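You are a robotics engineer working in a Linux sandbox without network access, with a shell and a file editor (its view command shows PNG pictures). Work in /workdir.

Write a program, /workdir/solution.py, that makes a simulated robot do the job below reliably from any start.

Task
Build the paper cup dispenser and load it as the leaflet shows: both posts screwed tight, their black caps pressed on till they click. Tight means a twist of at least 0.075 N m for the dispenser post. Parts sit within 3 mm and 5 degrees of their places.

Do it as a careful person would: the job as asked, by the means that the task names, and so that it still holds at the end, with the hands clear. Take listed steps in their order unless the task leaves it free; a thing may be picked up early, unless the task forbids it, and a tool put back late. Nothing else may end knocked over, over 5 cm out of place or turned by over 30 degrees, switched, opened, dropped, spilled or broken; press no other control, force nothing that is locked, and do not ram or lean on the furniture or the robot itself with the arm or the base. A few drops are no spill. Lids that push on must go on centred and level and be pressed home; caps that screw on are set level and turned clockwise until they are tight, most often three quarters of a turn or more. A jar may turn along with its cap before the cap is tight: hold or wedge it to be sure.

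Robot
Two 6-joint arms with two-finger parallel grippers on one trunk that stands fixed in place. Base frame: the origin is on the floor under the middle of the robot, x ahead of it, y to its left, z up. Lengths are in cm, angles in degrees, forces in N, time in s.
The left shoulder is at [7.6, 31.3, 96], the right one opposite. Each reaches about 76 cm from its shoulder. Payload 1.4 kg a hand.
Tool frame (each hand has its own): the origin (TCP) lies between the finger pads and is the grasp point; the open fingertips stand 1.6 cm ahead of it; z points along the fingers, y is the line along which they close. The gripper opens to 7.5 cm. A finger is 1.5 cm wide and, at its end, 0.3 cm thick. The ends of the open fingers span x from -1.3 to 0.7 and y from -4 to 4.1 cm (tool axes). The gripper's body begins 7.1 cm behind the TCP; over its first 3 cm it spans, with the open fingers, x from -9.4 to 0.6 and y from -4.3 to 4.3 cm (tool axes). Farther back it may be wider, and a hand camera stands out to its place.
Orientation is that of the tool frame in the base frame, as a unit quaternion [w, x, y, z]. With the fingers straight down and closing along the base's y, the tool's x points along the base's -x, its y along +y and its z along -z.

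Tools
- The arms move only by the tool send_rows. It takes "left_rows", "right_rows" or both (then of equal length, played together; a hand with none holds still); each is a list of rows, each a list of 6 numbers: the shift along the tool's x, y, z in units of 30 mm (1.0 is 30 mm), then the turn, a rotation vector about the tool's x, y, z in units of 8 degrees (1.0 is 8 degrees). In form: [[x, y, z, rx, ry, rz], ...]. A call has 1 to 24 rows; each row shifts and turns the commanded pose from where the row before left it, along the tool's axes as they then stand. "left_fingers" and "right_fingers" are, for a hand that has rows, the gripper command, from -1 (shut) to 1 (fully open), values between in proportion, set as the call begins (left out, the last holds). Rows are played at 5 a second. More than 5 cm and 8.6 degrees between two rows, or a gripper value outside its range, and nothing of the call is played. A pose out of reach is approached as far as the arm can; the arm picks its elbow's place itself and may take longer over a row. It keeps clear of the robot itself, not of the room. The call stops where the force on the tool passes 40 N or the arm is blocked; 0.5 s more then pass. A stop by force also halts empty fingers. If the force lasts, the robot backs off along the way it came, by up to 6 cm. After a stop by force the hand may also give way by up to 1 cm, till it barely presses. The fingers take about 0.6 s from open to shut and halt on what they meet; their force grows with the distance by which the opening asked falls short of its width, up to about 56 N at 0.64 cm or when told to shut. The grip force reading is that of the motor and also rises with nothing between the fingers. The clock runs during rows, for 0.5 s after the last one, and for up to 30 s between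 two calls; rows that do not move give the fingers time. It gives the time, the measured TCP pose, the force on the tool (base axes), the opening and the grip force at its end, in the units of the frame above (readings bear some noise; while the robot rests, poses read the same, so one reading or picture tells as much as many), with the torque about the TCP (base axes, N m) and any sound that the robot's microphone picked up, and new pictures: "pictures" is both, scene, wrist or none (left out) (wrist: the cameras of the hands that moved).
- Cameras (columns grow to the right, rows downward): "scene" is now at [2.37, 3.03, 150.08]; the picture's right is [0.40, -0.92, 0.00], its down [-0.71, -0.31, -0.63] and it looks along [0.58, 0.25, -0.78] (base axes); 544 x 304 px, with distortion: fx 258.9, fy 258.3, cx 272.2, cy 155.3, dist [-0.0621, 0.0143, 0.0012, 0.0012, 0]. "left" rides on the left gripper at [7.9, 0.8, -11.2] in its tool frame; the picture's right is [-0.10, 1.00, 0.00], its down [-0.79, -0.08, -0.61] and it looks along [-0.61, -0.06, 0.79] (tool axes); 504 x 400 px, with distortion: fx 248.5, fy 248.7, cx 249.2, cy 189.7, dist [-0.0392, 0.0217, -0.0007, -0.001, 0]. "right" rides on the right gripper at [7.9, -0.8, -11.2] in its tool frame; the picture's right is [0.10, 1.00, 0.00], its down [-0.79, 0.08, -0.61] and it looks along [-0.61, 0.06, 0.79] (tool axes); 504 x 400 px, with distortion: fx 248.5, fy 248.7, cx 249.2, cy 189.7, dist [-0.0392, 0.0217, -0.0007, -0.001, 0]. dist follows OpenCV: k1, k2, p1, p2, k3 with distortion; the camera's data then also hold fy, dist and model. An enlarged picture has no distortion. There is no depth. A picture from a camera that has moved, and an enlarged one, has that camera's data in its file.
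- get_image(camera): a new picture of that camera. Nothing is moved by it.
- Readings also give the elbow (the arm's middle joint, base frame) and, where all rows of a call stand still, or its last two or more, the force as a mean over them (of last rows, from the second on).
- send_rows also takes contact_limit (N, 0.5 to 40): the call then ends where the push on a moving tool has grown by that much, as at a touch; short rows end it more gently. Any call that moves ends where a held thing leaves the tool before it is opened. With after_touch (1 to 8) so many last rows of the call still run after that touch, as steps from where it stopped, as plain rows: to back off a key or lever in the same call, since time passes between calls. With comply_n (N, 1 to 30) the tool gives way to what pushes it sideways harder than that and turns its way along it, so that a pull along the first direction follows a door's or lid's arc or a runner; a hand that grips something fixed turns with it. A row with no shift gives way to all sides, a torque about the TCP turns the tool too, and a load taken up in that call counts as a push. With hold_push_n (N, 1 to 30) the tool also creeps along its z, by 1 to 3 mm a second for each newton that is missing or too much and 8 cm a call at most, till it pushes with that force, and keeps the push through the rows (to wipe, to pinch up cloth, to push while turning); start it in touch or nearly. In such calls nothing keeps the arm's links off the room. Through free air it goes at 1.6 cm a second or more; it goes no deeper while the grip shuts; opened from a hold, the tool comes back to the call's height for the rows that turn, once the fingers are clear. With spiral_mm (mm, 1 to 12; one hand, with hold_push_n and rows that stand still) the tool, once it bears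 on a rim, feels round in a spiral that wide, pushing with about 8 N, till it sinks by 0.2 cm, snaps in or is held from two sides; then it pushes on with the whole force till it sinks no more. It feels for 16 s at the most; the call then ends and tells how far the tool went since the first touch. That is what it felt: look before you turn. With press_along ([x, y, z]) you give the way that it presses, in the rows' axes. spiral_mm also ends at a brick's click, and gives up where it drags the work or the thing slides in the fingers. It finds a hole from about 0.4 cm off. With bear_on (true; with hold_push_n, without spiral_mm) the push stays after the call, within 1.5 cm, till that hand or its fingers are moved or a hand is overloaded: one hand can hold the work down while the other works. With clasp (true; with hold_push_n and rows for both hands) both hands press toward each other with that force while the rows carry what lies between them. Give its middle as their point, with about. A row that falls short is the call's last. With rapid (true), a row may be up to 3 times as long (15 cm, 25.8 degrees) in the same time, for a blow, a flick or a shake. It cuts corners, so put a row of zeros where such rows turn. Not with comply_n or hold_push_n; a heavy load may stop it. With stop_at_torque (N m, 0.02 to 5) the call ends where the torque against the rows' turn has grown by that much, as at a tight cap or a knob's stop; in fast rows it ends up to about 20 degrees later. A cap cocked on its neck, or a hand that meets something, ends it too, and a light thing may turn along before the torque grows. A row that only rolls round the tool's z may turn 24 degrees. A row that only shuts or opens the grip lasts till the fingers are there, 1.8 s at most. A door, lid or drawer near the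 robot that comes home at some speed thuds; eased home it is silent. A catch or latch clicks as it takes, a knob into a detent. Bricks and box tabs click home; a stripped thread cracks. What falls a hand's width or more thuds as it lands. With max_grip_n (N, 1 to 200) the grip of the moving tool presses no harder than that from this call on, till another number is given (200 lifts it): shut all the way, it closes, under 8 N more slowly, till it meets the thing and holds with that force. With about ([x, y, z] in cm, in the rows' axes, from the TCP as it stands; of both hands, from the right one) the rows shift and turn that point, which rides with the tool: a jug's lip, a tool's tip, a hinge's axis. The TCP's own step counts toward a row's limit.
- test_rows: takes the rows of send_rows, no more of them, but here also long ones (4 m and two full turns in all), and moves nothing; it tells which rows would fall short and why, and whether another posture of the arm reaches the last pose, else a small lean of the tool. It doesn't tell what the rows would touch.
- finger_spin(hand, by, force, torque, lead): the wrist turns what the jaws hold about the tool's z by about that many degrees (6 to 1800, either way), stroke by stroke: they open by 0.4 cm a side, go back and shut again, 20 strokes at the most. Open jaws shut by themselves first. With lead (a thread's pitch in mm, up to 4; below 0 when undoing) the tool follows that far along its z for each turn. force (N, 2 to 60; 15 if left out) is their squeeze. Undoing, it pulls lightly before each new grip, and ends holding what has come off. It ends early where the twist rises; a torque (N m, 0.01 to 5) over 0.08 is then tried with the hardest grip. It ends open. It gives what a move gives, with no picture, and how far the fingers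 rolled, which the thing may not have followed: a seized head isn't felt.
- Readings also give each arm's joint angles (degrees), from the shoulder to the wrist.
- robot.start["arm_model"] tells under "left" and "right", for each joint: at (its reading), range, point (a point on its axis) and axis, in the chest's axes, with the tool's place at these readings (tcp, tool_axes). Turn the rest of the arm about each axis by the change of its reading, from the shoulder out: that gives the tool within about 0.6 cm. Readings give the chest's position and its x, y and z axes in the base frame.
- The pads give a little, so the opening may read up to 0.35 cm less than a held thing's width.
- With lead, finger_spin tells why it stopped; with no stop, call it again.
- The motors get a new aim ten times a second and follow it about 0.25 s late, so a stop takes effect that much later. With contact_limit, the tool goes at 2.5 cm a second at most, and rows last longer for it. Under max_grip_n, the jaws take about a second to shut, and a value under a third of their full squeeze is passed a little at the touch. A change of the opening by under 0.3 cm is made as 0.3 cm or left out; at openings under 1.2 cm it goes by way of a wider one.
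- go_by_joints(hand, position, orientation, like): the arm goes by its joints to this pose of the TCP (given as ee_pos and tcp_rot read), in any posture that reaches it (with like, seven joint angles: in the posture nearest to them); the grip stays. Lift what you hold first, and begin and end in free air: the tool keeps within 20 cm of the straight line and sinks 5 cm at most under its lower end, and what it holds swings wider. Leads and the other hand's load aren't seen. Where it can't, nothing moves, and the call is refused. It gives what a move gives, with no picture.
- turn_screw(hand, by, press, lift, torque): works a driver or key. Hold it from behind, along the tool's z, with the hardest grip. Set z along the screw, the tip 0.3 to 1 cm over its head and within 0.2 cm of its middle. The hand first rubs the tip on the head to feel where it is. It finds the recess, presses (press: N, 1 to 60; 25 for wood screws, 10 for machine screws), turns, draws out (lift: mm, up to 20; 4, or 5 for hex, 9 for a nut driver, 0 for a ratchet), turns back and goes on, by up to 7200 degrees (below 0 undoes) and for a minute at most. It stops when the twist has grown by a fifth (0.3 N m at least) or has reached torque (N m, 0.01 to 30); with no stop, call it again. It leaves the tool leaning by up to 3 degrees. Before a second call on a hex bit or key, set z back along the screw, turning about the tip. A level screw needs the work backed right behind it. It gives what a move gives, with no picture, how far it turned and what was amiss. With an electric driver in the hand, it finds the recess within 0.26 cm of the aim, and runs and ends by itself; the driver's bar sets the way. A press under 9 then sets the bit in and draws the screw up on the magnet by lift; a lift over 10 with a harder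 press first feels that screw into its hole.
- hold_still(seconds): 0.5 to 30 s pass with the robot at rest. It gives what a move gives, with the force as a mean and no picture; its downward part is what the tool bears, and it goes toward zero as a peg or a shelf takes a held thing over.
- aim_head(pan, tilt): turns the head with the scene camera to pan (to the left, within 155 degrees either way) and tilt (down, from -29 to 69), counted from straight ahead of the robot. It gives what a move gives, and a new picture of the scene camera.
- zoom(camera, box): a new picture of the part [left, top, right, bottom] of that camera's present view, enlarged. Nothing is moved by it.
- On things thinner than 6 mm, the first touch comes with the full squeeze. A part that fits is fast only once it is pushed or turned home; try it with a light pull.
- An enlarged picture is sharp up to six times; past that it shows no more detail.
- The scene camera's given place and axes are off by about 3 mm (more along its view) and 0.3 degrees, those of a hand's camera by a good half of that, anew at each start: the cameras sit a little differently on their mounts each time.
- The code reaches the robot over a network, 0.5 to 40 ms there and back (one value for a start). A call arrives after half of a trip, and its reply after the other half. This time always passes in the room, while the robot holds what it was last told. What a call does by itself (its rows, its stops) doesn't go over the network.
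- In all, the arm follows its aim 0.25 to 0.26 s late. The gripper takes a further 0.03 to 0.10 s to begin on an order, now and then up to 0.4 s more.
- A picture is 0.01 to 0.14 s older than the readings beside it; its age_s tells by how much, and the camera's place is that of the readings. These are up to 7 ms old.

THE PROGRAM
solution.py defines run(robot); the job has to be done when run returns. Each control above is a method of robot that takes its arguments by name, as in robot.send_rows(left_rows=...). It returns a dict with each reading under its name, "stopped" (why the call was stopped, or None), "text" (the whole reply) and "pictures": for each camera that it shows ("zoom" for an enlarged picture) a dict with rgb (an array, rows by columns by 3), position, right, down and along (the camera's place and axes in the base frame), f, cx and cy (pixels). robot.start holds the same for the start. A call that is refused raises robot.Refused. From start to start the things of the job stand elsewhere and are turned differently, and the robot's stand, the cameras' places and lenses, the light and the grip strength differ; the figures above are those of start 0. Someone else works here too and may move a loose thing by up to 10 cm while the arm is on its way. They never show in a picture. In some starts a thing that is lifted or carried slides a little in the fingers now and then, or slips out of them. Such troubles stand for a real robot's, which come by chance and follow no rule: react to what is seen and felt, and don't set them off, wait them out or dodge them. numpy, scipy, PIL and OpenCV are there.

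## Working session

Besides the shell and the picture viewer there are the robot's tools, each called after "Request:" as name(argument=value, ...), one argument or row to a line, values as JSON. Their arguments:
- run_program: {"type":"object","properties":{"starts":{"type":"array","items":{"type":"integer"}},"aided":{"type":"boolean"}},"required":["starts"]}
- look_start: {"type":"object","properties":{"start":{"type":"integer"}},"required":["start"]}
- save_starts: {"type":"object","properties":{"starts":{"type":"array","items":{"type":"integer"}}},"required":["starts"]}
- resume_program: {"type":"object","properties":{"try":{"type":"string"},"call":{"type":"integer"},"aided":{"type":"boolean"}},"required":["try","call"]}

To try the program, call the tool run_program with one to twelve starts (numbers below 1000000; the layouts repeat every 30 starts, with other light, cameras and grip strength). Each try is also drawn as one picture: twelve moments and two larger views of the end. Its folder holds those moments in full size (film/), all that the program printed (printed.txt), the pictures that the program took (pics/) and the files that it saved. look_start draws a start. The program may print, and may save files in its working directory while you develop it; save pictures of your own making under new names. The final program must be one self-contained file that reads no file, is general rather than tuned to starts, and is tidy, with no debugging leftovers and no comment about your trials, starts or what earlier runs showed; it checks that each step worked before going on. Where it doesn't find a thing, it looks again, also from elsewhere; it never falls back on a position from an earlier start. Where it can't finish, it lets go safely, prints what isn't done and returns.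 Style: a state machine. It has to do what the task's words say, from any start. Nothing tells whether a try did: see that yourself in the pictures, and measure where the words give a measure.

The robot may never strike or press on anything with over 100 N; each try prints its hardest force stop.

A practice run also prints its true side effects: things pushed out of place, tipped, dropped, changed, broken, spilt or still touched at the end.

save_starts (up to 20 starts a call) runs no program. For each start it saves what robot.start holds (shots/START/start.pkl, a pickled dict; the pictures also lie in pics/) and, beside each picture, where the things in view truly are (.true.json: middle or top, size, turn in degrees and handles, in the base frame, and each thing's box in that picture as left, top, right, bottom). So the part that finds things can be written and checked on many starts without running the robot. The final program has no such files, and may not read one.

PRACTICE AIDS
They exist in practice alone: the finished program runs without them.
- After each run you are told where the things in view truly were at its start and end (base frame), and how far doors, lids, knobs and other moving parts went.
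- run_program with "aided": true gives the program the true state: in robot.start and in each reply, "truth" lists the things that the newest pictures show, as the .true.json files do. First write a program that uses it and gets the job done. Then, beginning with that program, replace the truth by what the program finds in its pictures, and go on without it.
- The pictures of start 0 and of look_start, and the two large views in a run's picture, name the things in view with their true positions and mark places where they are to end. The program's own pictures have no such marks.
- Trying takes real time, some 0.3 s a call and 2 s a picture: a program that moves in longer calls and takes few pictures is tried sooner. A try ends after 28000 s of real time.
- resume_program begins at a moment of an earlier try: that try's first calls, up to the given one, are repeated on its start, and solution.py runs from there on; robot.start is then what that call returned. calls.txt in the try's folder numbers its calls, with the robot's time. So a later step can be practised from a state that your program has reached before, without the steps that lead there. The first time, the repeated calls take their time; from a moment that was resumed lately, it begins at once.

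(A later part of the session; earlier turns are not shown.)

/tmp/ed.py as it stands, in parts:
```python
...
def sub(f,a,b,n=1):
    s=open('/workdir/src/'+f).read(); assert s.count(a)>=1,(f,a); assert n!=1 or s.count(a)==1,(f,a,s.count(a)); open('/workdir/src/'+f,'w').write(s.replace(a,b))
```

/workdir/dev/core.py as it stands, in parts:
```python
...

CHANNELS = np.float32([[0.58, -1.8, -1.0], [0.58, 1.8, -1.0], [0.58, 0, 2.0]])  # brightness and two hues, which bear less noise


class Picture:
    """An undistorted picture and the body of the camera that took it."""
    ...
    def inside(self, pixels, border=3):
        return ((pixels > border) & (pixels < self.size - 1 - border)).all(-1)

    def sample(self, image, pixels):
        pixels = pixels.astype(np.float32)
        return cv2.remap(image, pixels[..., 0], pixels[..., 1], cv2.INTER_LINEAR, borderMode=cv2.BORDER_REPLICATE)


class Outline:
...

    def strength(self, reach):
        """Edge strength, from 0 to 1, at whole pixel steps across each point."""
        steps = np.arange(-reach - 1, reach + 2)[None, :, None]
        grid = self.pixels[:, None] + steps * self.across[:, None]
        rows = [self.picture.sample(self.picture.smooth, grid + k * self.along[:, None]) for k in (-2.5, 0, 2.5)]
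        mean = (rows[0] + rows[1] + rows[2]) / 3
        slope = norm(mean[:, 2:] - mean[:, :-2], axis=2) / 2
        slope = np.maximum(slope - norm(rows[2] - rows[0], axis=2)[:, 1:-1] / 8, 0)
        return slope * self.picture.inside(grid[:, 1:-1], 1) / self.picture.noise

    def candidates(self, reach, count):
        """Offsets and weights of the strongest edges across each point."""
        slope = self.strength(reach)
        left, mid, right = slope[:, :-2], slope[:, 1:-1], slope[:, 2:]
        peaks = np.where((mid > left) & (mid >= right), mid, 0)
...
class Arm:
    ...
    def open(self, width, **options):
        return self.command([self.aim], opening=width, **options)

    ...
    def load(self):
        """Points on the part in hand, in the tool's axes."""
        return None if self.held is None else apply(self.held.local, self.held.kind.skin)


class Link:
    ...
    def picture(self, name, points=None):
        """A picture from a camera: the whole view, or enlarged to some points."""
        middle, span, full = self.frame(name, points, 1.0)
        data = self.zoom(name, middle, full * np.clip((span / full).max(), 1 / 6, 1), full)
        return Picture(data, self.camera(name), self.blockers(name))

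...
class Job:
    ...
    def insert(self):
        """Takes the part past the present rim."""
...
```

```bash
cd /workdir; cat src/40_kinematics.py src/45_arm.py
```

```text
# ---------------------------------------------------------------- arm kinematics
# Joints, alike for both arms: swivel, shoulder, elbow, wrist pitch, wrist yaw, roll.
# All functions take single values or stacks of them.

ARM_BASE = {'left': vec(6, 30, 96), 'right': vec(6, -30, 96)}
SHOULDER_OUT, UPPER_ARM, FOREARM, WRIST_LINK, WRIST_TO_TCP = 2.0, 26.4, vec(24.5, 0, 6), 7.4, vec(-4.4, 0, -16.63)
PLAY = 0.2
JOINT_LOW, JOINT_HIGH = vec(-100, -45, 28, -88, -88, -118), vec(100, 118, 162, 88, 88, 118)


def about(axis, angle):
    c, s = np.cos(np.radians(angle)), np.sin(np.radians(angle))
    i, j = (axis + 1) % 3, (axis + 2) % 3
    out = np.zeros(np.shape(angle) + (3, 3))
    out[..., axis, axis], out[..., i, i], out[..., j, j], out[..., i, j], out[..., j, i] = 1, c, c, -s, s
    return out


def linkage(side, q):
    """The tool's pose, and a point and the direction of each joint's axis."""
    swivel = about(2, q[..., 0])
    pitch = swivel @ about(1, q[..., 1] + q[..., 2] + q[..., 3] - 180)
    rolled = pitch @ about(0, q[..., 4]) @ about(2, q[..., 5])
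    shoulder = ARM_BASE[side] + SHOULDER_OUT * swivel[..., 0]
    elbow = shoulder + UPPER_ARM * (swivel @ about(1, q[..., 1]))[..., 2]
    wrist = elbow + swivel @ about(1, q[..., 1] + q[..., 2] - 90) @ FOREARM
    cross = wrist - WRIST_LINK * pitch[..., 2]
    tool = np.zeros(q.shape[:-1] + (4, 4))
    tool[..., :3, :3], tool[..., :3, 3], tool[..., 3, 3] = rolled @ FINGERS_DOWN, cross + rolled @ WRIST_TO_TCP, 1
    points = np.stack([0 * cross + ARM_BASE[side], shoulder, elbow, wrist, cross, cross], -2)
    axes = np.stack([swivel[..., 2]] + 3 * [swivel[..., 1]] + [pitch[..., 0], rolled[..., 2]], -2)
    return tool, points, axes


def forward(side, q):
    return linkage(side, q)[0]


def joints_for(side, tool):
    """Joint angles for a tool pose. Out of reach, the elbow's angle is far under its limit."""
    rolled = tool[..., :3, :3] @ FINGERS_DOWN
    cross = tool[..., :3, 3] - rolled @ WRIST_TO_TCP - ARM_BASE[side]
    swivel = np.degrees(np.arctan2(cross[..., 1], cross[..., 0]))
    local = about(2, -swivel) @ rolled
    yaw = -np.degrees(np.arcsin(np.clip(local[..., 1, 2], -1, 1)))
    pitch = np.arctan2(local[..., 0, 2], local[..., 2, 2])
    roll = np.degrees(np.arctan2(local[..., 1, 0], local[..., 1, 1]))
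    out = np.hypot(cross[..., 0], cross[..., 1]) - SHOULDER_OUT + WRIST_LINK * np.sin(pitch)
    up = cross[..., 2] + WRIST_LINK * np.cos(pitch)
    length = norm(FOREARM)
    cosine = (out ** 2 + up ** 2 - UPPER_ARM ** 2 - length ** 2) / (2 * UPPER_ARM * length)
    bend = np.arccos(np.clip(cosine, -1, 1))
    shoulder = np.degrees(np.arctan2(out, up) - np.arctan2(length * np.sin(bend), UPPER_ARM + length * np.cos(bend)))
    elbow = np.degrees(bend + math.atan2(FOREARM[2], FOREARM[0]))
    wrist = np.degrees(pitch) + 180 - shoulder - elbow
    return np.stack([swivel, shoulder, elbow - 100 * np.maximum(cosine - 1, 0), wrist, yaw, roll], -1)


def joint_room(q):
    """Degrees from the nearest joint limit."""
    return np.minimum(q - JOINT_LOW, JOINT_HIGH - q).min(-1)


def screws(tool, points, axes):
    """Steps of the tool, in its own axes, for a degree of turn about each of some lines."""
    return np.c_[np.radians(np.cross(axes, tool[:3, 3] - points)) @ tool[:3, :3], axes @ tool[:3, :3]].T


PALM = [box((-9.4, 0.7), (-4.3, 4.3), (-10.1, -6.5)), box((-7.6, -1.2), (-3.2, 3.2), (-20, -10))]


class Hand(Body):
    """A hand, which truly is some way from where the motors say.

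    Its terms in the filter are joint offsets, sag under gravity, shifts of base and tool, the joints'
    play, and a remainder that holds only near the present posture.
    """
    LOCAL = vec(0.09, 0.09, 0.09, 0.2, 0.2, 0.2)
    SPREAD = np.r_[0.5, 1.0, 1.0, 2.0, 2.0, 1.2, 0.15, 0.15, 1.2, 1.2, 0.3, 0.3, 0.3, 0.5, 0.5, 0.5,
                   0.1, 0.1, 0.1, 0.3, 0.3, 0.3, 0.08, 0.05, 0.05, 0.05, 0.08, 0.08, LOCAL]

    def __init__(self, side, belief):
        super().__init__(side + ' hand', pose(), PALM)
        self.side, self.belief, self.terms = side, belief, np.zeros(len(self.SPREAD))
        self.q, self.play = None, np.zeros(6)
        self.terms[22] = -0.17
        belief.reset(self, self.SPREAD)

    def basis(self, q=None, play=None):
        tool, points, axes = linkage(self.side, self.q if q is None else q)
        joints = screws(tool, points, axes)
        masses = np.vstack([points[2], points[3], apply(tool, (-4.4, 0, -12))])
        load = [np.cross(axes[j], (masses[first:] - points[j]).sum(0))[2] * 0.09
                for j, first in ((1, 0), (2, 1), (3, 2), (4, 2))]
        shifts = np.vstack([tool[:3, :3].T, np.zeros((3, 3))])
        tilts = screws(tool, np.tile(points[0], (3, 1)), np.eye(3))
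        play = self.play if play is None else play
        return np.hstack([joints, joints[:, 1:5] * load, shifts, tilts, np.eye(6), joints * play, np.eye(6)])

    def correct(self, change):
        self.terms = self.terms + change
        self.local = forward(self.side, self.q) @ twist(self.basis() @ self.terms)

    def follow(self, q):
        """Takes in new joint readings. The local remainder fades as the joints move."""
        if self.q is not None and np.abs(q - self.q).max() > 0.12:
            self.play = np.clip(self.play + (q - self.q) / PLAY, -1, 1)
            kept = math.exp(-norm(q - self.q) / 40)
            factors = np.r_[np.ones(len(self.terms) - 6), np.full(6, kept)]
            self.terms = self.terms * factors
            self.belief.scale(self, factors)
            self.belief.loosen(self, (factors < 1) * self.SPREAD * math.sqrt(max(1 - kept ** 2, 0.06)))
        self.q = q
        self.correct(0)

    def joints(self, target):
        """The joint readings at which the hand truly has this pose."""
        q, play = joints_for(self.side, target), self.play
        for _ in range(2):
            q = joints_for(self.side, target @ inverse(twist(self.basis(q, play) @ self.terms)))
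            play = np.clip(self.play + (q - self.q) / PLAY, -1, 1)
        return q
# ---------------------------------------------------------------- the arms

FULL_OPENING = 7.5
ARM_GAP = 3.0  # the robot refuses to bring its arms closer
JOINT_SIGN = {'left': vec(-1, 1, 1, 1, 1, 1), 'right': vec(1, 1, 1, 1, -1, -1)}
FRICTION = vec(0.19, 0.62, 0.35, 0.2, 0.3, 0.3)  # degrees by which a moving joint trails its aim
SCATTER = vec(0.035, 0.14, 0.25, 0.09, 0.11, 0.13)
REVERSAL = vec(1.1, 1.7, 1.3, 0.8, 1.1, 1.3)  # how many times its friction a joint takes up when it turns back
STIFFNESS = np.radians(vec(80, 75, 75, 10, 10, 10))  # N m for a degree
CLOSE = vec(0.04, 0.04, 0.25, 0.9, 0.9, 0.9)  # slack in place and in turn, along and about the base's axes
LEVER = np.radians(vec(42, 45, 35, 24, 17, 10))  # how far a degree of each joint moves the hand
CAMERA_MOUNT = {side: pose((7.9, 0.8 * sign, -11.27), turn_y(-37.6) @ turn_x(3.45 * sign) @ turn_z(90 + 4.45 * sign))
                for side, sign in (('left', 1), ('right', -1))}


FINGER = np.array([(1.6, 0, 0.17), (-1.2, -2.8, 0.66), (-4.5, -8.3, 2.0), (-6.3, -9, 2.6), (-7.3, -9, 2.3)])  # z, least x, thickness


def finger_shape(sign):
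    sections = [[(x, sign * y, z) for x in (back, 0.7) for y in (0, thickness)] for z, back, thickness in FINGER]
    return [Hull(sections[0] + sections[1]), Hull(sum(sections[1:], []))]


def finger_balls():
    balls = []
    for z in (1.6, 1.1, 0.6, 0, -0.6, -1.2, -1.9, -2.7, -3.6, -4.5, -5.4, -6.3):
        back, thickness = (np.interp(-z, -FINGER[:, 0], FINGER[:, k]) for k in (1, 2))
        count = 2 + int((0.7 - back) / (0.7 if z > -2 else 1.0))
        balls += [(x, y, z, 0) for x in np.linspace(back, 0.7, count) for y in (0, thickness)]
    return np.array(balls)


def hand_balls(sign):
    """Spheres, with some margin, round the palm, the gripper's motor, the camera and its bar."""
    palm = [(x, y, -7.2, 0.85) for x in np.linspace(-8.9, 0.2, 9) for y in np.linspace(-3.8, 3.8, 8)]
    rim = [(x, y, z, r) for x, y, z, r in np.add(palm, (0, 0, -1.1, 0)) if abs(y) > 3.7 or abs(x + 4.35) > 4.5]
    motor = [(-4.4, 0, z, 3.4) for z in np.arange(-10.5, -21, -2)]
    bar = [(x, sign * 0.06 * (x + 4.4), -12.3, 0.85) for x in np.arange(-1, 8, 0.9)]
    return np.array(palm + rim + motor + bar + [(8.9, sign * y, -12.1, 1.8) for y in (0.2, 1.4)])


def limb_balls(side, q):
    """Spheres round the wrist and the forearm."""
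    _, points, axes = linkage(side, q)
    elbow, wrist, cross = points[:, 2], points[:, 3], points[:, 4]
    balls = [(cross - 4.5 * axes[:, 4], 3.6), (cross - 7.5 * axes[:, 4], 3.8), ((cross + wrist) / 2, 4.5)]
    balls += [(wrist + share * (elbow - wrist), 5.5) for share in np.linspace(0, 1, 6)]
    return np.stack([np.c_[middle, np.full(len(q), radius)] for middle, radius in balls], 1)


FINGER_BALLS = finger_balls()


class Arm:
    """One arm. Poses given to it and read from it are true ones, as far as they are known."""

    def __init__(self, link, side):
        self.link, self.side = link, side
        self.hand = Hand(side, link.belief)
        self.camera = Body(side + ' camera', CAMERA_MOUNT[side].copy(), parent=self.hand)
        link.belief.reset(self.camera, (0.15, 0.15, 0.2, 0.2, 0.2, 0.2))
        self.fingers = [Body('finger', pose(), finger_shape(sign), self.hand) for sign in (-1, 1)]
        self.hand_balls = hand_balls(JOINT_SIGN[side][4])
        self.body = Body(side + ' arm', pose())
        self.aim, self.lead, self.bias = None, np.zeros(6), np.zeros(6)
        self.held, self.fell_short = None, False

    @property
    def pose(self):
        return self.hand.local

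    @property
    def q(self):
        return self.hand.q

    def take_readings(self, reply):
        self.opening, self.force = reply[self.side + '_gripper_width'], vec(*reply[self.side + '_wrist_force'])
        self.squeeze = reply[self.side + '_grasp_force']
        q = (vec(*reply[self.side + '_joint angles'])[[0, 1, 3, 4, 5, 6]] - (0, 0, 0, 0, 90, 0)) * JOINT_SIGN[self.side]
        tool, points, axes = linkage(self.side, q)
        shifts = tool[:3, :3] @ screws(tool, points, axes)[:3]
        miss = reply[self.side + '_ee_pos'] - tool[:3, 3]
        self.hand.follow(q + shifts.T @ np.linalg.solve(shifts @ shifts.T + 0.01 * np.eye(3), miss))
        if self.aim is None:
            self.forget_aim()
        for finger, sign in zip(self.fingers, (-1, 1)):
            finger.local = pose((0, sign * self.opening / 2, 0))
        self.body.shape, self.space = self.shape_at(self.pose), self.space_at(self.pose)

    def shape_at(self, tool, margin=0.0):
        """The rough shape of the arm with its hand at some pose."""
        balls = self.balls(joints_for(self.side, tool[None]), self.opening)[0]
        large, small = balls[balls[:, 3] > 1], np.maximum(balls[balls[:, 3] <= 1][::3], (-np.inf,) * 3 + (0.9,))
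        return [Balls(group + (0, 0, 0, margin)) for group in (large, small)]

    def space_at(self, tool):
        """The space that the other arm has to keep out of while this hand is at some pose."""
        return Body(self.body.name, pose(), self.shape_at(tool, ARM_GAP))

    def balls(self, q, opening, load=None):
        """Spheres round the arm and its load at each of some postures."""
        finger = FINGER_BALLS + (0, opening / 2, 0, 0)
        local = [finger, finger * (1, -1, 1, 1), self.hand_balls]
        if load is not None:
            local.append(np.c_[load, np.full(len(load), 0.1)])
        local, tool = np.vstack(local), forward(self.side, q)
        middles = local[:, :3] @ tool[:, :3, :3].transpose(0, 2, 1) + tool[:, None, :3, 3]
        radii = np.broadcast_to(local[:, 3:], middles.shape[:2] + (1,))
        return np.concatenate([np.concatenate([middles, radii], -1), limb_balls(self.side, q)], 1)

    def command(self, aims, opening=None, wait=0, **options):
        """Sends the motors' aim through a list of joint angles, after some rows of waiting for the fingers."""
        rows, last = [], forward(self.side, self.aim)
        for goal in forward(self.side, np.array(aims)):
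            count = math.ceil(max(np.divide(gap(last, goal), (4.9, 8.4)).max(), 1e-6))
            for target in [blend(last, goal, (k + 1) / count) for k in range(count)]:
                rows.append((untwist(inverse(last) @ target) / (3, 3, 3, 8, 8, 8)).round(6).tolist())
                last = target
        self.aim = aims[-1]
        rows = [[0, 0, 0, 0, 0, 0.02 * (-1) ** k] for k in range(wait)] + rows
        if opening is not None:
            options[self.side + '_fingers'] = float(np.clip(2 * opening / FULL_OPENING - 1, -1, 1))
        for first in range(0, len(rows), 24):
            reply = self.link.call('send_rows', **{self.side + '_rows': rows[first:first + 24]}, **options)
            self.fell_short = any('out of reach' in key for key in reply)
            if reply['stopped']:
                self.forget_aim()
                break
            if self.fell_short:
                self.aim = self.q + self.bias + self.lead
                break
        return reply

    def forget_aim(self):
        self.aim, self.lead = self.q, np.zeros(6)

    def run(self, path, free=True, **options):
        """Moves through a list of joint angles, leading each joint by its friction."""
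        before, aims = self.q, []
        for q in path:
            moving = np.abs(q - before) > 0.03
            self.lead = np.where(moving, np.sign(q - before) * FRICTION, self.lead)
            aims.append(q + self.bias + self.lead)
            before = q
        reply = self.command(aims, **options)
        if free and not reply['stopped'] and not self.fell_short:
            miss = path[-1] - self.q
            self.bias = self.bias + miss - 0.4 * np.clip(miss, -0.6, 0.6)
            drift = self.bias - 0.75 * np.clip(self.bias, -0.8, 0.8)
            self.aim, self.bias = self.aim - drift, self.bias - drift
        return reply

    def line(self, target, step=3.5, turn_step=7.5, **options):
        """Moves the hand straight to a pose."""
        count = math.ceil(max(np.divide(gap(self.pose, target), (step, turn_step)).max(), 1e-6))
        return self.run([self.hand.joints(blend(self.pose, target, (k + 1) / count)) for k in range(count)], **options)

    def best_nudge(self, target, point, slack):
        """The joint steps that promise most, given that every joint that moves adds some scatter."""
        tool, points, axes = linkage(self.side, self.q)
        here = apply(self.pose, point)
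        effect = np.c_[np.radians(np.cross(axes, here - points)), axes].T / slack[:, None]
        miss = np.r_[apply(target, point) - here, rotvec(target[:3, :3] @ self.pose[:3, :3].T)] / slack
        best, least = None, miss @ miss
        for chosen in itertools.product((False, True), repeat=6):
            if any(chosen):
                columns = effect[:, list(chosen)]
                steps = np.linalg.solve(columns.T @ columns + 0.3 * np.eye(sum(chosen)), columns.T @ miss)
                cost = norm(miss - columns @ steps) ** 2 + norm(columns * SCATTER[list(chosen)]) ** 2
                if cost < least:
                    best, least = np.zeros(6), cost
                    best[list(chosen)] = steps
        return best, norm(miss)

    def nudge(self, steps):
        moving = steps != 0
        reverse = moving & (np.sign(steps) != np.sign(self.lead))
        self.lead = np.where(moving, np.sign(steps) * FRICTION, self.lead)
        change = min(0.85, 2.5 / np.abs(steps).max()) * steps + reverse * self.lead * REVERSAL
        self.command([self.aim + change * share for share in (0.7, 1)])

    def settle(self, target, point=(0, 0, 0), slack=CLOSE, tries=8):
        """Nudges the joints until a point of the hand is within some slack of where the target has it."""
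        for _ in range(tries):
            steps, miss = self.best_nudge(target, point, slack)
            if steps is None or miss < 1:
                return True
            self.nudge(steps)
            if self.fell_short:
                break
            self.bias = np.where(steps != 0, np.clip(self.aim - self.q - self.lead, self.bias - 0.2, self.bias + 0.2), self.bias)
        return False

    def owed(self, point):
        """How far the aim lies under the hand, friction apart. It grows where the hand is held up."""
        here, aimed = forward(self.side, np.array([self.q, self.aim - self.bias - self.lead]))
        return (apply(here, point) - apply(aimed, point))[2]

    def feed(self, target, point, slack=None, push=0.8):
        """Sinks with a point over its target and tells whether it got there. With a slack, it steers closely on the way."""
        for _ in range(40):
            height, owed = -self.miss(target, point)[2], max(self.owed(point), 0)
            if height < 0.06 or owed > push:
                break
            steps = None if slack is None else self.best_nudge(raised(target, height - 0.25), point, slack * (1.5, 1.5, 0.3, 1, 1, 1))[0]
            if steps is None:
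                stride = min(0.8, height + 0.1, push + 0.4 - owed)
                self.run([self.hand.joints(raised(target, height - owed - share * stride)) for share in (0.5, 1)], free=False)
            else:
                self.nudge(steps)
            if self.fell_short:
                break
        return height < 0.06

    def flex(self, force, point):
        """How far the aim has to lead the joints for a point of the hand to push with some force."""
        _, points, axes = linkage(self.side, self.q)
        return np.cross(axes, (apply(self.pose, point) - points) / 100) @ force / STIFFNESS

    def wiggle(self, point, force, twist_too=0.0):
        """Pushes a point of the hand sideways, round and round and ever harder, so that what it holds finds its hole."""
        share = np.linspace(0.15, 1, 22)
        turning = np.linalg.solve(screws(*linkage(self.side, self.q)), np.r_[np.cross(point, self.pose[2, :3]) * math.pi / 180, self.pose[2, :3]])
        aims = [self.aim + s * (self.flex(force * heading(50 * k), point) + twist_too * math.sin(1.3 * k) * turning) for k, s in enumerate(share)]
        return self.command(aims + [self.aim])

    def press(self, point, force):
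        """Pushes straight down with a point of the hand and eases off again."""
        lead = self.flex(-force * UP, point)
        return self.command([self.aim + share * lead for share in (0.2, 0.4, 0.6, 0.8, 0.95, 1, 0.99, 1, 0.6, 0.3, 0)])

    def follow(self, q, room):
        """Moves along a route, the more slowly the less room there is."""
        q = np.vstack([joints_for(self.side, self.pose), q])
        strides = norm(np.diff(q, axis=0) * LEVER, axis=1)
        left = np.cumsum(strides[::-1])[::-1]
        pace = np.minimum(np.clip(1 + 1.6 * ndimage.minimum_filter1d(room, 3), 1, 4.5), 1.2 + 0.6 * left)
        time = np.r_[0, np.cumsum(np.maximum(strides / pace, np.abs(np.diff(q, axis=0)).max(1) / 7.5))]
        moments = np.linspace(0, time[-1], math.ceil(time[-1] + 1e-6) + 1)[1:]
        tools = forward(self.side, np.stack([np.interp(moments, time, joint) for joint in q.T], 1))
        return self.run([self.hand.joints(tool) for tool in tools])

    def miss(self, target, point=(0, 0, 0)):
        return apply(target, point) - apply(self.pose, point)

    def open(self, width, **options):
        return self.command([self.aim], opening=width, **options)

    def grip(self, force):
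        self.open(0, max_grip_n=force)

    @property
    def load(self):
        """Points on the part in hand, in the tool's axes."""
        return None if self.held is None else apply(self.held.local, self.held.kind.skin)


class Link:
    """The robot, with the newest readings handed on to the arms."""

    def __init__(self, robot):
        self.robot, self.belief, self.sounds = robot, Belief(), ''
        self.arms = {side: Arm(self, side) for side in ARM_BASE}
        self.hand_on(robot.start)
        self.lenses = {**robot.start['pictures'], **self.call('aim_head', pan=0, tilt=56)['pictures']}
        self.head = Body('scene camera', camera_pose(self.lenses['scene']))
        self.belief.reset(self.head, (0.3, 0.3, 0.45, 0.3, 0.3, 0.3))

    def call(self, name, **arguments):
        reply = getattr(self.robot, name)(**arguments)
        self.hand_on(reply)
        self.sounds += str(reply.get('heard', ''))
        return reply

    def hand_on(self, reply):
        if 'left_ee_pos' in reply:
            for arm in self.arms.values():
                arm.take_readings(reply)

    def camera(self, name):
        return self.head if name == 'scene' else self.arms[name].camera

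    def blockers(self, name):
        hands = [body for arm in self.arms.values() for body in [arm.hand] + arm.fingers]
        return hands + [arm.body for side, arm in self.arms.items() if side != name]

    def frame(self, name, points, border):
        """The middle and the size of the part of a camera's view that holds some points, and the whole view's size."""
        lens = self.lenses[name]
        full = vec(*lens['rgb'].shape[1::-1])
        if points is None:
            return full / 2, full, full
        local = apply(inverse(self.camera(name).pose), points)
        flat = local[:, :2] / np.maximum(local[:, 2:], 2)
        square = np.minimum((flat ** 2).sum(1, keepdims=True), 2)
        pixels = flat * (1 + lens['dist'][0] * square + lens['dist'][1] * square ** 2) * lens['f'] + (lens['cx'], lens['cy'])
        pixels = np.clip(pixels, 0, full)
        return (pixels.min(0) + pixels.max(0)) / 2, np.ptp(pixels, axis=0) + 2 * border * lens['f'] / max(local[:, 2].mean(), 2), full

    def zoom(self, name, middle, size, full):
        middle = np.clip(middle, size / 2, full - size / 2)
        return self.call('zoom', camera=name, box=np.r_[middle - size / 2, middle + size / 2].tolist())['pictures']['zoom']

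    def picture(self, name, points=None):
        """A picture from a camera: the whole view, or enlarged to some points."""
        middle, span, full = self.frame(name, points, 1.0)
        data = self.zoom(name, middle, full * np.clip((span / full).max(), 1 / 6, 1), full)
        return Picture(data, self.camera(name), self.blockers(name))

    def panorama(self, name, points, columns):
        """A sharp picture of some points, put together from enlarged ones."""
        middle, span, full = self.frame(name, points, 0)
        counts = vec(columns, math.ceil(columns * span[1] / span[0] - 0.1))
        pitch = span / counts
        places = itertools.product(*[np.arange(count) - (count - 1) / 2 for count in counts])
        tiles = [self.zoom(name, middle + place * pitch, np.minimum(pitch + 14, full), full) for place in places]
        return Picture(stitched(tiles), self.camera(name), self.blockers(name))


def stitched(tiles):
    """One picture from some that share their camera's place and axes."""
    f = max(tile['f'] for tile in tiles)
    starts = [-vec(tile['cx'], tile['cy']) * f / tile['f'] for tile in tiles]
    ends = [start + vec(*tile['rgb'].shape[1::-1]) * f / tile['f'] for start, tile in zip(starts, tiles)]
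    low = np.min(starts, 0)
    size, total = (np.max(ends, 0) - low).astype(int), 0
    for start, tile in zip(starts, tiles):
        scale = f / tile['f']
        weight = 1e-3 + np.outer(*[np.minimum(np.bartlett(count) * count / 40, 1) for count in tile['rgb'].shape[:2]]) ** 2
        layers = np.dstack([tile['rgb'] * weight[..., None], weight]).astype(np.float32)
        matrix = np.c_[scale * np.eye(2), start - low + (scale - 1) / 2]
        total = total + cv2.warpAffine(layers, matrix, tuple(size), borderMode=cv2.BORDER_REPLICATE)
    return dict(rgb=np.rint(total[..., :3] / total[..., 3:]).astype(np.uint8), f=f, cx=-low[0], cy=-low[1])


def camera_pose(data):
    u, _, v = np.linalg.svd(np.stack([data['right'], data['down'], data['along']], 1))
    return pose(data['position'], u @ v)
```

```bash
cd /workdir; cat dev/rp.py dev/tubeset.py dev/devjob.py dev/rec.py dev/t.sh dev/sum.py dev/build.py dev/lab.py dev/exp.py dev/driver.py; ls dev; ls runs; df -h . | tail -1
```

```text
"""offline replay of a logged run from a checkpoint"""
from devjob import *
import __main__,devjob
class Replay:
    class Refused(Exception): pass
    def __init__(s,run,n):
        s.dir=glob.glob('/workdir/runs/%s*'%run)[0]; s.L=pickle.load(open(s.dir+'/log.pkl','rb'))['log']; s.n=n; s.truth=None
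        fs=sorted(glob.glob(s.dir+'/pics/*_zoom.png'),key=lambda f:int(f.split('/')[-1].split('_')[0])); ns=[k+1 for k,e in enumerate(s.L) if e['name']=='zoom']; assert len(fs)==len(ns),(len(fs),len(ns)); s.files=dict(zip(ns,fs))
    def reply(s,n):
        e=s.L[n-1]; r=dict(e['reply']); s.truth=r.get('truth') or s.truth
        r['pictures']={c:{**p,'rgb':cv2.imread(s.files[n])[...,::-1].copy()} for c,p in r['pictures'].items()}
        return r
    def __getattr__(s,name):
        def f(**k):
            s.n+=1; e=s.L[s.n-1]; assert e['name']==name and e['args'].get('camera')==k.get('camera'),(s.n,e['name'],name); return s.reply(s.n)
        return f
def cks(run,state): return [int(f.split('/ck_')[1][:4]) for f in sorted(glob.glob('/workdir/runs/%s*/ck_*_%s.pkl'%(run,state)))]
_L={}
class OldTransfer:
    def __new__(c,*a): return Transfer(*a) if len(a)==7 else Transfer(a[0],None,*a[1:])
class U(pickle.Unpickler):
    def find_class(s,m,n): return OldTransfer if n=='Transfer' else super().find_class(m,n)
def ck(run,n):
    j=U(open(sorted(glob.glob('/workdir/runs/%s*/ck_%04d_*.pkl'%(run,n)))[0],'rb')).load()
    if run not in _L: _L.clear(); _L[run]=Replay(run,n)
    j.link.robot=_L[run]; j.link.robot.n=n
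    for t in j.bench.parts: t.shape=t.kind.shape
    for a in j.arms.values():
        if not hasattr(a,'space'): a.space=a.space_at(a.pose); a.fell_short=False
    if not hasattr(j.planner,'random'): j.planner.random,j.planner.unrest=np.random.default_rng(0),0
    if not hasattr(j.planner,'regrets'): j.planner.regrets=[]
    JOB[0]=j; return j
def true_axis(part):
    R=JOB[0].link.robot; ts=[t for t in R.truth if [v for a,v in KEY.items() if a in t['name']][-1:]==[part.kind]]
    if not ts: return None
    t=min(ts,key=lambda t:norm(t['centre']-part.middle)); return np.array(t['centre']),t['tilt']
from rp import *
import re
def build(kindname,runs,out):
    S=[]
    for d in runs:
        run=d.split('/')[-1]
        try: R=Replay(run,0); tr=open(d+'/trace.txt').read().split('\n')
        except Exception as e: continue
        states=[(int(m[1]),m[2],l) for l in tr for m in [re.match(r'\[(\d+) \d+s\] ([A-Z_]+)\b',l)] if m]
        cur=None; lift=None
        for n,e in enumerate(R.L,1):
            st=[s for s in states if s[0]<n]
            if not st or 'fit' not in e: continue
            picks=[s for s in st if s[1]=='PICK']
            if not picks or ' %s '%kindname not in picks[-1][2][:30]: continue
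            state=st[-1][1]
            if state not in('LIFT','CARRY','ALIGN','INSERT','INSPECT'): continue
            side='left' if ' left ' in picks[-1][2] else 'right'; k=len(e['fit'])
            cams=[R.L[m-1]['args']['camera'] for m in range(n-k+1,n+1)] if all(R.L[m-1]['name']=='zoom' for m in range(n-k+1,n+1)) else None
            if not cams: continue
            things=e['fit'][0][1]; arms=e['fit'][0][2]
            idx=[i for i,t in enumerate(things) if t[0]==kindname]
            if not idx: continue
            foot=[t[1] for t in things if t[0]=='foot'][0]
            i=min(idx,key=lambda i:norm(things[i][1][:3,3]-arms[side][0][:3,3]))
            T=things[i][1]
            if state=='LIFT': lift=inverse(arms[side][0])@T
            truth=next((x['reply']['truth'] for x in R.L[:n][::-1] if x['reply'].get('truth')),None)
            kind=getkind(kindname); ts=[t for t in truth if [v for a,v in KEY.items() if a in t['name']][-1:]==[kind]]; fs=[t for t in truth if 'foot' in t['name']]
            if not ts: continue
            def err(T):
                mid=apply(T,(0,0,kind.height/2)); t=min(ts,key=lambda t:norm(t['centre']-mid)); e=t['centre']-mid
                if fs: e[:2]-=(fs[0]['centre']-foot[:3,3])[:2]
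                return norm(e)
            bad=err(T)>0.45
            if bad and state!='INSPECT' and lift is not None and err(arms[side][0]@lift)<0.6: T=arms[side][0]@lift
            elif bad: continue
            S.append(dict(run=run,n=n,state=state,side=side,cams=cams,files=[R.files[m] for m in range(n-k+1,n+1)],data=[R.L[m-1]['reply']['pictures']['zoom'] for m in range(n-k+1,n+1)],poses=[f[0] for f in e['fit']],things=things,i=i,T=T,arms=arms,bad=bad))
    pickle.dump(S,open(out,'wb')); return S
def scene(s):
    hands={}; block=[]
    for side,(T,op) in s['arms'].items():
        h=Body('hand',T,PALM); hands[side]=h; block+=[h]+[Body('f',pose((0,sg*op/2,0)),FS[sg],h) for sg in(-1,1)]
    pics=[Picture({**d,'rgb':cv2.imread(f)[...,::-1].copy()},Body(c,T),block) for d,f,c,T in zip(s['data'],s['files'],s['cams'],s['poses'])]
    things=[Part(getkind(n),T) for n,T in s['things']]; part=things[s['i']]; part.put(s['T'],hands[s['side']])
    return pics,things,part,hands[s['side']]
FS={sg:finger_shape(sg) for sg in(-1,1)}
if __name__=='__main__':
    runs=sorted(glob.glob('/workdir/runs/02[2-9]_*'))
    for k in sys.argv[1:]:
        S=build(k,runs,'/workdir/dev/set_%s.pkl'%k.replace(' ','')); print(k,len(S),collections.Counter((s['state'],len(s['cams']),s['bad']) for s in S))
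import sys; sys.path.insert(0,'/workdir/dev')
from lab import *
import lab,traceback
JOB=[None]; OUT=[None]
def now(): j=JOB[0]; return j.base+len(j.link.robot.log)
def say(*a,loud=False):
    j=JOB[0]; line=' '.join(map(str,('[%d %.0fs]'%(now(),j.link.robot.last.get('time_s',0)),*a)))
    OUT[0].write(line+'\n'); OUT[0].flush()
    if loud: print(line[:200],flush=True)
def truth(part):
    R=JOB[0].link.robot
    if not R.truth: return ''
    ts=[t for t in R.truth if [v for a,v in KEY.items() if a in t['name']][-1:]==[part.kind]]
    if not ts: return 'unseen'
    mid=part.middle if part.kind is not FOOT else part.position
    t=min(ts,key=lambda t:norm(t['centre']-mid)); return 'true-est %s tilt %s z0 %.1f'%(t['centre']-mid,t['tilt'],t['foot_top_z'][0]-TABLE)
def where(j):
    p=j.part
    if p is None or p.parent is None: return []
    return ['off',j.offset(),'lean %.1f yaw %.1f'%(lean(p.pose),0 if p.kind.round else wrap(azimuth((inverse(j.foot.pose)@p.pose)[:3,0]),180))]
def shoot(pictures,things,tag=''):
    j=JOB[0]
    for k,p in enumerate(pictures): cv2.imwrite('shot%04d_%d_%s%s.jpg'%(now(),k,j.state,tag),draw(p,things)[...,::-1],[1,90])
    j.link.robot.log[-1]['fit']=[(p.camera.pose.copy(),[(t.name,t.pose.copy()) for t in things],{s:(a.pose.copy(),a.opening) for s,a in j.arms.items()}) for p in pictures]
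def wrap_(cls,name):
    def deco(g):
        f=getattr(cls,name); setattr(cls,name,lambda *a,**k:g(f,*a,**k))
    return deco
def install():
    @wrap_(Bench,'correct')
    def _(f,b,pictures,expected=()):
        j=JOB[0]; p=j.part if j.part and j.part.located else b.foot; before=p.pose.copy(); foot=b.foot.pose.copy()
        try: fit=f(b,pictures,expected)
        except Setback: shoot(pictures,b.things,'_bad'); raise
        say('  look',[q.camera.name[0]+'%.0f'%(q.f/255) for q in pictures],'all %.2f'%fit.match()[0],p.name,'%.2f/%d'%fit.match(p),'moved',p.position-before[:3,3],'%.1f'%gap(before,p.pose)[1],*where(j),truth(p),*(['FOOT',b.foot.position-foot[:3,3]] if gap(foot,b.foot.pose)[0]>0.05 else []))
        shoot(pictures,b.things); return fit
    @wrap_(Bench,'best_of')
    def _(f,b,pictures,part,starts,spread):
        r=f(b,pictures,part,starts,spread); say('  best_of',part.name,'%.2f'%r,'from first %.2f %.1f'%gap(starts[0],part.pose),truth(part))
        if r<SEEN: shoot(pictures,b.besides(part)+[part],'_low')
        return r
    @wrap_(Search,'find')
    def _(f,s,kind):
        r=f(s,kind); say('  find',kind.name,'%.2f'%r.score,*([r.part.middle,'lean %.0f'%lean(r.part.pose),truth(r.part)] if r.part else [])); return r
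    @wrap_(Bench,'check')
    def _(f,b):
        ts=b.things; r=f(b); say('  check',*['%s %.2f%s'%(t.name,t.score,'' if t.located else ' LOST') for t in ts if t.parent is None and t.kind is not LEAFLET],loud=any(not t.located for t in ts)); return r
    for n in('settle','feed','wiggle','press'):
        @wrap_(Arm,n)
        def _(f,arm,*a,n=n,**k):
            r=f(arm,*a,**k); say('  ',n,r if not isinstance(r,dict) else a[1],*where(JOB[0]),'miss %s'%arm.miss(a[0],a[1] if len(a)>1 else (0,0,0)) if n in('settle','feed') else '','lag',arm.aim-arm.q-arm.bias); return r
    @wrap_(Arm,'command')
    def _(f,arm,*a,**k):
        r=f(arm,*a,**k); x=[l for l in extra(r) if 'stops so far' not in l]
        if x: say('   !',x,loud='torque' not in str(x) and 'snap' not in str(x))
        return r
class P(pickle.Pickler):
    def reducer_override(s,o):
        if isinstance(o,Kind): return getkind,(o.name,)
        if isinstance(o,Step): return getstep,(STEPS.index(o),)
        if isinstance(o,Rim): return getrim,[(k.name,i) for k in KINDS if k.fitting for i,r in enumerate(k.fitting.rims) if r is o][0]
        if isinstance(o,(Lathe,Slab)) and id(o) in SOLIDS: return getsolid,SOLIDS[id(o)]
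        return NotImplemented
SOLIDS={id(s):(k.name,i) for k in KINDS for i,s in enumerate(k.shape)}
def getkind(n): return [k for k in KINDS if k.name==n][0]
def getsolid(n,i): return getkind(n).shape[i]
def getstep(i): return STEPS[i]
def getrim(n,i): return getkind(n).fitting.rims[i]
def drive(robot,resume=None,until=None,hook=None):
    R=Rec(robot); OUT[0]=open('trace.txt','w')
    if resume:
        job=pickle.load(open(sorted(glob.glob('/workdir/runs/%s*/ck_%04d_*.pkl'%resume))[0],'rb')); job.link.robot=R; job.base=resume[1]; state=getattr(job,job.state)
        for t in job.bench.parts: t.shape=t.kind.shape
    else: job=Job(R); job.base=0; state=job.start
    JOB[0]=job; install()
    try:
        if hook: state=hook(job) or state
        while state:
            job.state=state.__name__; n=now(); job.link.robot=None
            if job.state not in('choose','look_ahead') and not glob.glob('ck_%04d_*'%n): P(open('ck_%04d_%s.pkl'%(n,job.state),'wb')).dump(job)
            job.link.robot=R
            if until and until(job): break
            g=job.plan and job.plan.grasp
            say(job.state.upper(),*([job.part.name,job.arm.side,'w %.1f'%g.width,'at',g.tool[:3,3],'tilt %.0f cost %.1f'%(angle_between(g.tool[:3,2],-UP)*np.sign(g.tool[0,2]),job.plan.cost),'' if job.plan.direct else 'RELAY'] if job.state in('pick','carry') else ['opening',job.arm.opening] if job.state=='lift' else ['turned %.0f'%job.turned] if job.state=='release' else []))
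            try: state=state()
            except (Setback,robot.Refused) as e: say('SETBACK in',job.state,job.step.kind.name,e); print('[%d] %s:'%(now(),job.state),end=' '); state=job.after(e)
        say('END fitted',len(job.fitted),loud=True)
    except Exception: traceback.print_exc(file=sys.stdout)
    finally: R.save()
import pickle,time
class Rec:
    def __init__(s,robot): s.robot=robot; s.start=robot.start; s.Refused=robot.Refused; s.log=[]; s.spent={}; s.tag=''; s.truth=robot.start.get('truth'); s.last=robot.start; s.t0=time.time()
    def __getattr__(s,name):
        def f(**k):
            t=time.time(); r=getattr(s.robot,name)(**k); s.spent[name]=s.spent.get(name,0)+time.time()-t
            if 'time_s' in r: s.last=r
            if r.get('truth'): s.truth=r['truth']
            s.log.append(dict(name=name,tag=s.tag,args=k,reply={**r,'pictures':{n:{a:b for a,b in p.items() if a!='rgb'} for n,p in r.get('pictures',{}).items()}}))
            return r
        return f
    def save(s,**k): pickle.dump(dict(start=s.start,log=s.log,**k),open('log.pkl','wb')); print('calls',len(s.log),'real',round(time.time()-s.t0),'cpu',round(time.process_time()),{k:round(v) for k,v in s.spent.items()})
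def extra(r):
    known=('left_ee','right_ee','left_tcp','right_tcp','left_wrist','right_wrist','left_torque','right_torque','left_grip','right_grip','left_grasp','right_grasp','left_joint','right_joint','left_elbow','right_elbow','chest','head pan','time_s','left joints allow','right joints allow','left_mean','right_mean')
    return [l for l in r['text'].split('\n') if not l.startswith(known)]
#!/bin/bash
# usage: t.sh run first last
awk -v a=$2 -v b=$3 '{n=substr($1,2)+0; if(n>=a&&n<=b)print}' /workdir/runs/$1*/trace.txt | sed -e 's/  */ /g; s/\[ /[/g; s/ \]/]/g; s/true-est/T/; s/ yaw 0.0//; s/hand out of reach, approached as far as the arm can/OOR/' | cut -c1-${4:-190}
import sys,re,glob
for d in sorted(glob.glob('/workdir/runs/%s*'%sys.argv[1])):
    print('==',d.split('/')[-1]); out=[]; state=''; cur=''; L=open(d+'/trace.txt').read().split('\n')
    for i,l in enumerate(L):
        m=re.match(r'\[(\d+) (\d+)s\]\s+(.*)',l)
        if not m: continue
        n,t,x=int(m[1]),m[2],re.sub(r'\s+',' ',m[3]); w=x.split()
        if w[0].isupper() and w[0] not in('SETBACK','END'):
            state=w[0]
            if state=='PICK':
                if cur: print(cur)
                cur='%d %s %s %s'%(n,x[5:x.index(' w ')],re.search(r'tilt (\S+)',x)[1],re.search(r'cost (.*)',x)[1])+':'
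            elif state in('ALIGN','SET_DOWN'): cur+=' '+state[0]
            elif state=='RELEASE' and 'post' in cur: cur+=' turned '+w[-1]
            elif state=='INSPECT':
                ls=[k for k in L[i+1:i+4] if 'best_of' in k]
                if ls: cur+=' | seen '+' '.join(re.search(r'(\d\.\d\d) from first (\S+ \S+)',ls[0]).groups())+' true tilt'+ls[0].split('tilt')[-1][-12:]
        elif w[0]=='wiggle': cur+=' w'+w[1]
        elif w[0]=='press': cur+=' p'+w[1]
        elif w[0]=='SETBACK': cur+=' \n    **%d %s**'%(n,x[8:130])
        elif w[0]=='!' and 'torque grew' not in x: cur+=' !%d '%n+('snap' if 'snap' in x else re.sub(r'.*\(row \d+: ','',x[2:])[:50])
        elif w[0]=='check' and 'LOST' in x: cur+=' LOST%d:'%n+','.join(re.findall(r'(\w+ \S+) LOST',x))
        elif w[0]=='best_of' and state!='INSPECT' and float(re.search(r'(\d\.\d\d) from',x)[1])<0.33: cur+=' low%d:%s'%(n,re.search(r'of (.* \d\.\d\d) from',x)[1])
        elif w[0]=='best_of' and state in('LIFT','CARRY','INSERT') and (lambda a,b:float(a)>0.5 or float(b)>5)(*re.search(r'first (\S+) (\S+)',x).groups()): cur+=' slid%d:%s/%s'%(n,*re.search(r'first (\S+) (\S+)',x).groups())
        elif w[0]=='find' and (float(re.search(r'(\d\.\d\d)',x)[1])<0.27 or 'true-est' in x and max(abs(float(v)) for v in re.findall(r'-?\d+\.\d*',x.split('true-est')[1].split(']')[0])[:2])>1.2): cur+=' F%d:%s'%(n,x[5:110])
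        elif w[0]=='END': cur+=' END %s %ss %d calls'%(w[-1],t,n)
    print(cur)
import glob,sys
parts=[open(f).read().strip('\n') for f in sorted(glob.glob('/workdir/src/*.py'))]
open(sys.argv[1] if sys.argv[1:] else '/workdir/solution.py','w').write('\n\n\n'.join(parts)+'\n')
import sys,glob; sys.path.insert(0,'/workdir/dev')
from view import *
import base as B
from rec import *
import os,importlib
_src='\n\n'.join(open(f).read() for f in sorted(glob.glob('/workdir/src/*.py')))
if not os.path.exists('/workdir/dev/core.py') or open('/workdir/dev/core.py').read()!=_src: open('/workdir/dev/core.py','w').write(_src)
from core import *
np.set_printoptions(precision=2,suppress=True,linewidth=170)
KEY={'foot':FOOT,'blue':BLUE_PLATE,'white':WHITE_PLATE,'collar':COLLAR,'tube':TUBE,'cup stack':CUPS,'lid':LID,'dispenser post':POST,'cap':CAP,'board':BOARD}
def bodies(truth):
    out=[]
    for t in truth:
        k=[v for a,v in KEY.items() if a in t['name']]
        if not k: continue
        k=k[-1]; Rm=turn_z(t['yaw'])@turn_x(t['tilt'])
        out.append(Part(k,pose([*t['centre'][:2],t['foot_top_z'][0]],Rm) if t['tilt']<3 else pose(t['centre'],Rm)@pose((0,0,-k.height/2))))
    return out
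def draw(pic,parts,others=(),sc=1,gam=0.7):
    im=cv2.resize((255*(pic.rgb/255.)**gam).astype(np.uint8),None,fx=sc,fy=sc,interpolation=cv2.INTER_CUBIC)
    for b in parts:
        o=Outline(pic,b,list(parts)+list(others),pitch=5)
        for u in (o.pixels+0.5)*sc-0.5: cv2.circle(im,(int(round(u[0])),int(round(u[1]))),0 if sc<2 else 1,(255,40,40),-1)
    return im
def world(link,truth,spread=0.06):
    bs=bodies(truth); W={}
    for b in sorted(bs,key=lambda b:-b.position[1]):
        n=b.name+('L' if b.name+'L' not in W else 'R') if b.name in('post','cap','board') else b.name.split()[0]
        W[n]=b; link.belief.reset(b,(spread,spread,0.02,0.05,0.05,0.5 if b.name in('foot','blue plate','white plate','board') else 0))
    return W
def corners(b,z=None):
    lo=np.min([s.low for s in b.shape],0); hi=np.max([s.high for s in b.shape],0)
    if z: lo[2],hi[2]=z
    return apply(b.pose,list(itertools.product(*zip(lo,hi))))
SHOTS=[]
def see(link,views,parts,others=(),keep=None):
    pics=[link.picture(n,p) for n,p in views]
    F=link.belief.fit(pics,parts,others); m=[F.match(p) for p in parts]; link.belief.accept(F)
    if keep is not None:
        for p in pics: SHOTS.append(draw(p,parts,others)); cv2.imwrite('shot%02d_%s.png'%(len(SHOTS),keep),SHOTS[-1][...,::-1])
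    return ' '.join('%s %.2f/%d'%(p.name,*x) for p,x in zip(parts,m) if x[1])
def truth_of(R,key,near=None):
    R.get_image(camera='scene'); ts=[t for t in R.truth if key in t['name']]
    return [(t['centre'],t['yaw'],t['tilt'],t['foot_top_z']) for t in ts]

def checkpoint(R,name,link,*objs):
    robot,link.robot=link.robot,None
    pickle.dump((link,objs),open('ck_%s.pkl'%name,'wb')); link.robot=robot; print('checkpoint',name,'call',len(R.log))
def restore(R,run,name):
    link,objs=pickle.load(open(glob.glob('/workdir/runs/%03d_*/ck_%s.pkl'%(run,name))[0],'rb')); link.robot=R
    return (link,*objs)
def run(robot):
    R=Rec(robot)
    try: go(R)
    finally: R.save()
def trace(run,side,first,last=10**6):
    L=load(run); Q=lambda r:(vec(*r[side+'_joint angles'])[[0,1,3,4,5,6]]-(0,0,0,0,90,0))*JOINT_SIGN[side]; C=forward(side,Q(L['start']))
    for i,e in enumerate(L['log']):
        rows=e['args'].get(side+'_rows',[])
        for r in rows: C=C@twist(np.array(r)*(3,3,3,8,8,8))
        if first<=i<=last:
            if rows: print(i,len(rows),joints_for(side,C),Q(e['reply']),e['reply'][side+'_ee_pos'],e['reply'][side+'_wrist_force'],*extra(e['reply']))
            elif e['name']!='zoom': print(i,e['name'])
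from devjob import *
def go(robot): drive(robot,until=lambda j:j.setbacks>3)
import sys; sys.path.insert(0,'/workdir/dev')
from exp import go
def run(robot): go(robot)
__pycache__
base.py
build.py
cal13.pkl
core.py
devjob.py
driver.py
droptest.py
ed.py
exp.py
lab.py
layouts.pkl
old_dims.py
plantest.py
posts.py
rec.py
replay.py
rp.py
set_cups.pkl
set_tube.pkl
skills.py
sum.py
t.sh
t10.py
t11.py
t12.py
t13.py
t14.py
t15.py
t16.py
tr.py
tubeset.py
view.py
003_start0
004_start13
005_start13
006_start13
007_start13
008_start13
009_start13
010_start13
011_start13
012_start13
013_start13
014_start13
015_start13
016_start13
017_start30
017_start31
017_start32
017_start33
017_start34
017_start35
017_start36
017_start37
017_start38
017_start39
017_start40
017_start41
018_start13
018_start42
018_start47
018_start50
019_start47
020_start47
021_start72
021_start75
022_start62
022_start63
022_start64
022_start65
022_start66
022_start68
022_start69
022_start70
022_start71
022_start78
022_start84
022_start89
023_start107
023_start110
023_start111
023_start91
024_start91
025_start128
025_start143
025_start144
025_start149
026_start133
026_start138
026_start173
026_start179
027_start180
027_start182
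027_start183
027_start184
027_start185
027_start191
027_start195
027_start209
/dev/vda        252G  8.5G   73G  11% /
```

```bash
cd /workdir; cat > /tmp/e.py <<'E'
import sys; sys.path.insert(0,'dev')
from ed import sub
sub('30_fit','''[0.58, 0, 2.0]])  # brightness and two hues, which bear less noise
''','''[0.58, 0, 2.0]])  # brightness and two hues, which bear less noise
GREENNESS = np.linalg.inv(CHANNELS) @ np.float32([-0.75, 1, -0.25])
GLASS_GREENNESS = 8.5
''')
sub('30_fit','''    def strength(self, reach):
        """Edge strength, from 0 to 1, at whole pixel steps across each point."""
        steps = np.arange(-reach - 1, reach + 2)[None, :, None]
        grid = self.pixels[:, None] + steps * self.across[:, None]
        rows = [self.picture.sample(self.picture.smooth, grid + k * self.along[:, None]) for k in (-2.5, 0, 2.5)]
        mean = (rows[0] + rows[1] + rows[2]) / 3
        slope = norm(mean[:, 2:] - mean[:, :-2], axis=2) / 2
        slope = np.maximum(slope - norm(rows[2] - rows[0], axis=2)[:, 1:-1] / 8, 0)
        return slope * self.picture.inside(grid[:, 1:-1], 1) / self.picture.noise

    def candidates(self, reach, count):
        """Offsets and weights of the strongest edges across each point."""
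        slope = self.strength(reach)
''','''    def crossings(self, reach):
        """The pixels at whole steps across each point."""
        return self.pixels[:, None] + np.arange(-reach, reach + 1)[:, None] * self.across[:, None]

    def strips(self, reach, shifts):
        """The colours at those pixels, for each of some shifts along the edge."""
        return np.array([self.picture.sample(self.picture.smooth, self.crossings(reach) + k * self.along[:, None]) for k in shifts])

    def contrast(self, reach):
        """Edge strength at whole pixel steps across each point."""
        strips = self.strips(reach + 1, (-2.5, 0, 2.5))
        mean = strips.mean(0)
        slope = norm(mean[:, 2:] - mean[:, :-2], axis=2) / 2
        return np.maximum(slope - norm(strips[2] - strips[0], axis=2)[:, 1:-1] / 8, 0) / self.picture.noise

    def tinting(self, reach):
        """The same for glass, which draws the colours behind it toward its own green."""
        green = self.strips(reach + 5, (-5, -2.5, 0, 2.5, 5)).mean(0) @ GREENNESS - GLASS_GREENNESS
        fine, coarse = np.abs(ndimage.gaussian_filter1d(green, 1)), np.abs(ndimage.uniform_filter1d(green, 3))
        return 7.5 * np.maximum(fine[:, 6:-4] - fine[:, 4:-6], 0) * np.clip((coarse[:, 8:-2] - coarse[:, 2:-8]) / 0.8, 0, 1)

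    def candidates(self, reach, count):
        """Offsets and weights of the strongest edges across each point."""
        slope = self.tinting(reach) if self.body.shape[0].clear else self.contrast(reach)
        slope = slope * self.picture.inside(self.crossings(reach), 1)
''')
E
python /tmp/e.py; cat dev/ed.py; python - <<'E'
import pickle,collections
S=pickle.load(open('/workdir/dev/set_tube.pkl','rb'))
print(len(S)); print(collections.Counter((s['state'],tuple('own' if c==s['side'] else 'scene' if c=='scene' else 'helper' for c in s['cams']),s['bad']) for s in S))
E
```

```text
import re
def sub(f,a,b,n=1):
    s=open('/workdir/src/'+f).read(); assert s.count(a)>=1,(f,a); assert n!=1 or s.count(a)==1,(f,a,s.count(a)); open('/workdir/src/'+f,'w').write(s.replace(a,b))
184
Counter({('ALIGN', ('own', 'helper'), np.False_): 40, ('CARRY', ('own', 'scene'), np.False_): 31, ('INSPECT', ('scene', 'own', 'helper'), np.False_): 18, ('LIFT', ('own',), np.False_): 17, ('INSERT', ('own', 'helper'), np.False_): 17, ('CARRY', ('own',), np.False_): 16, ('CARRY', ('helper',), np.False_): 16, ('CARRY', ('own', 'helper'), np.False_): 9, ('CARRY', ('own',), np.True_): 7, ('CARRY', ('own', 'scene'), np.True_): 4, ('ALIGN', ('own', 'helper'), np.True_): 4, ('LIFT', ('own',), np.True_): 2, ('CARRY', ('helper',), np.True_): 2, ('CARRY', ('own', 'helper'), np.True_): 1})Traceback (most recent call last):
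  File "/tmp/e.py", line 3, in <module>
    sub('30_fit','''[0.58, 0, 2.0]])  # brightness and two hues, which bear less noise
    ~~~^^^^^^^^^^^^^^^^^^^^^^^^^^^^^^^^^^^^^^^^^^^^^^^^^^^^^^^^^^^^^^^^^^^^^^^^^^^^^^^
    ''','''[0.58, 0, 2.0]])  # brightness and two hues, which bear less noise
    ^^^^^^^^^^^^^^^^^^^^^^^^^^^^^^^^^^^^^^^^^^^^^^^^^^^^^^^^^^^^^^^^^^^^^^^^^
    GREENNESS = np.linalg.inv(CHANNELS) @ np.float32([-0.75, 1, -0.25])
    ^^^^^^^^^^^^^^^^^^^^^^^^^^^^^^^^^^^^^^^^^^^^^^^^^^^^^^^^^^^^^^^^^^^
    GLASS_GREENNESS = 8.5
    ^^^^^^^^^^^^^^^^^^^^^
    ''')
    ^^^^
  File "/workdir/dev/ed.py", line 3, in sub
    s=open('/workdir/src/'+f).read(); assert s.count(a)>=1,(f,a); assert n!=1 or s.count(a)==1,(f,a,s.count(a)); open('/workdir/src/'+f,'w').write(s.replace(a,b))
      ~~~~^^^^^^^^^^^^^^^^^^^
FileNotFoundError: [Errno 2] No such file or directory: '/workdir/src/30_fit'
```

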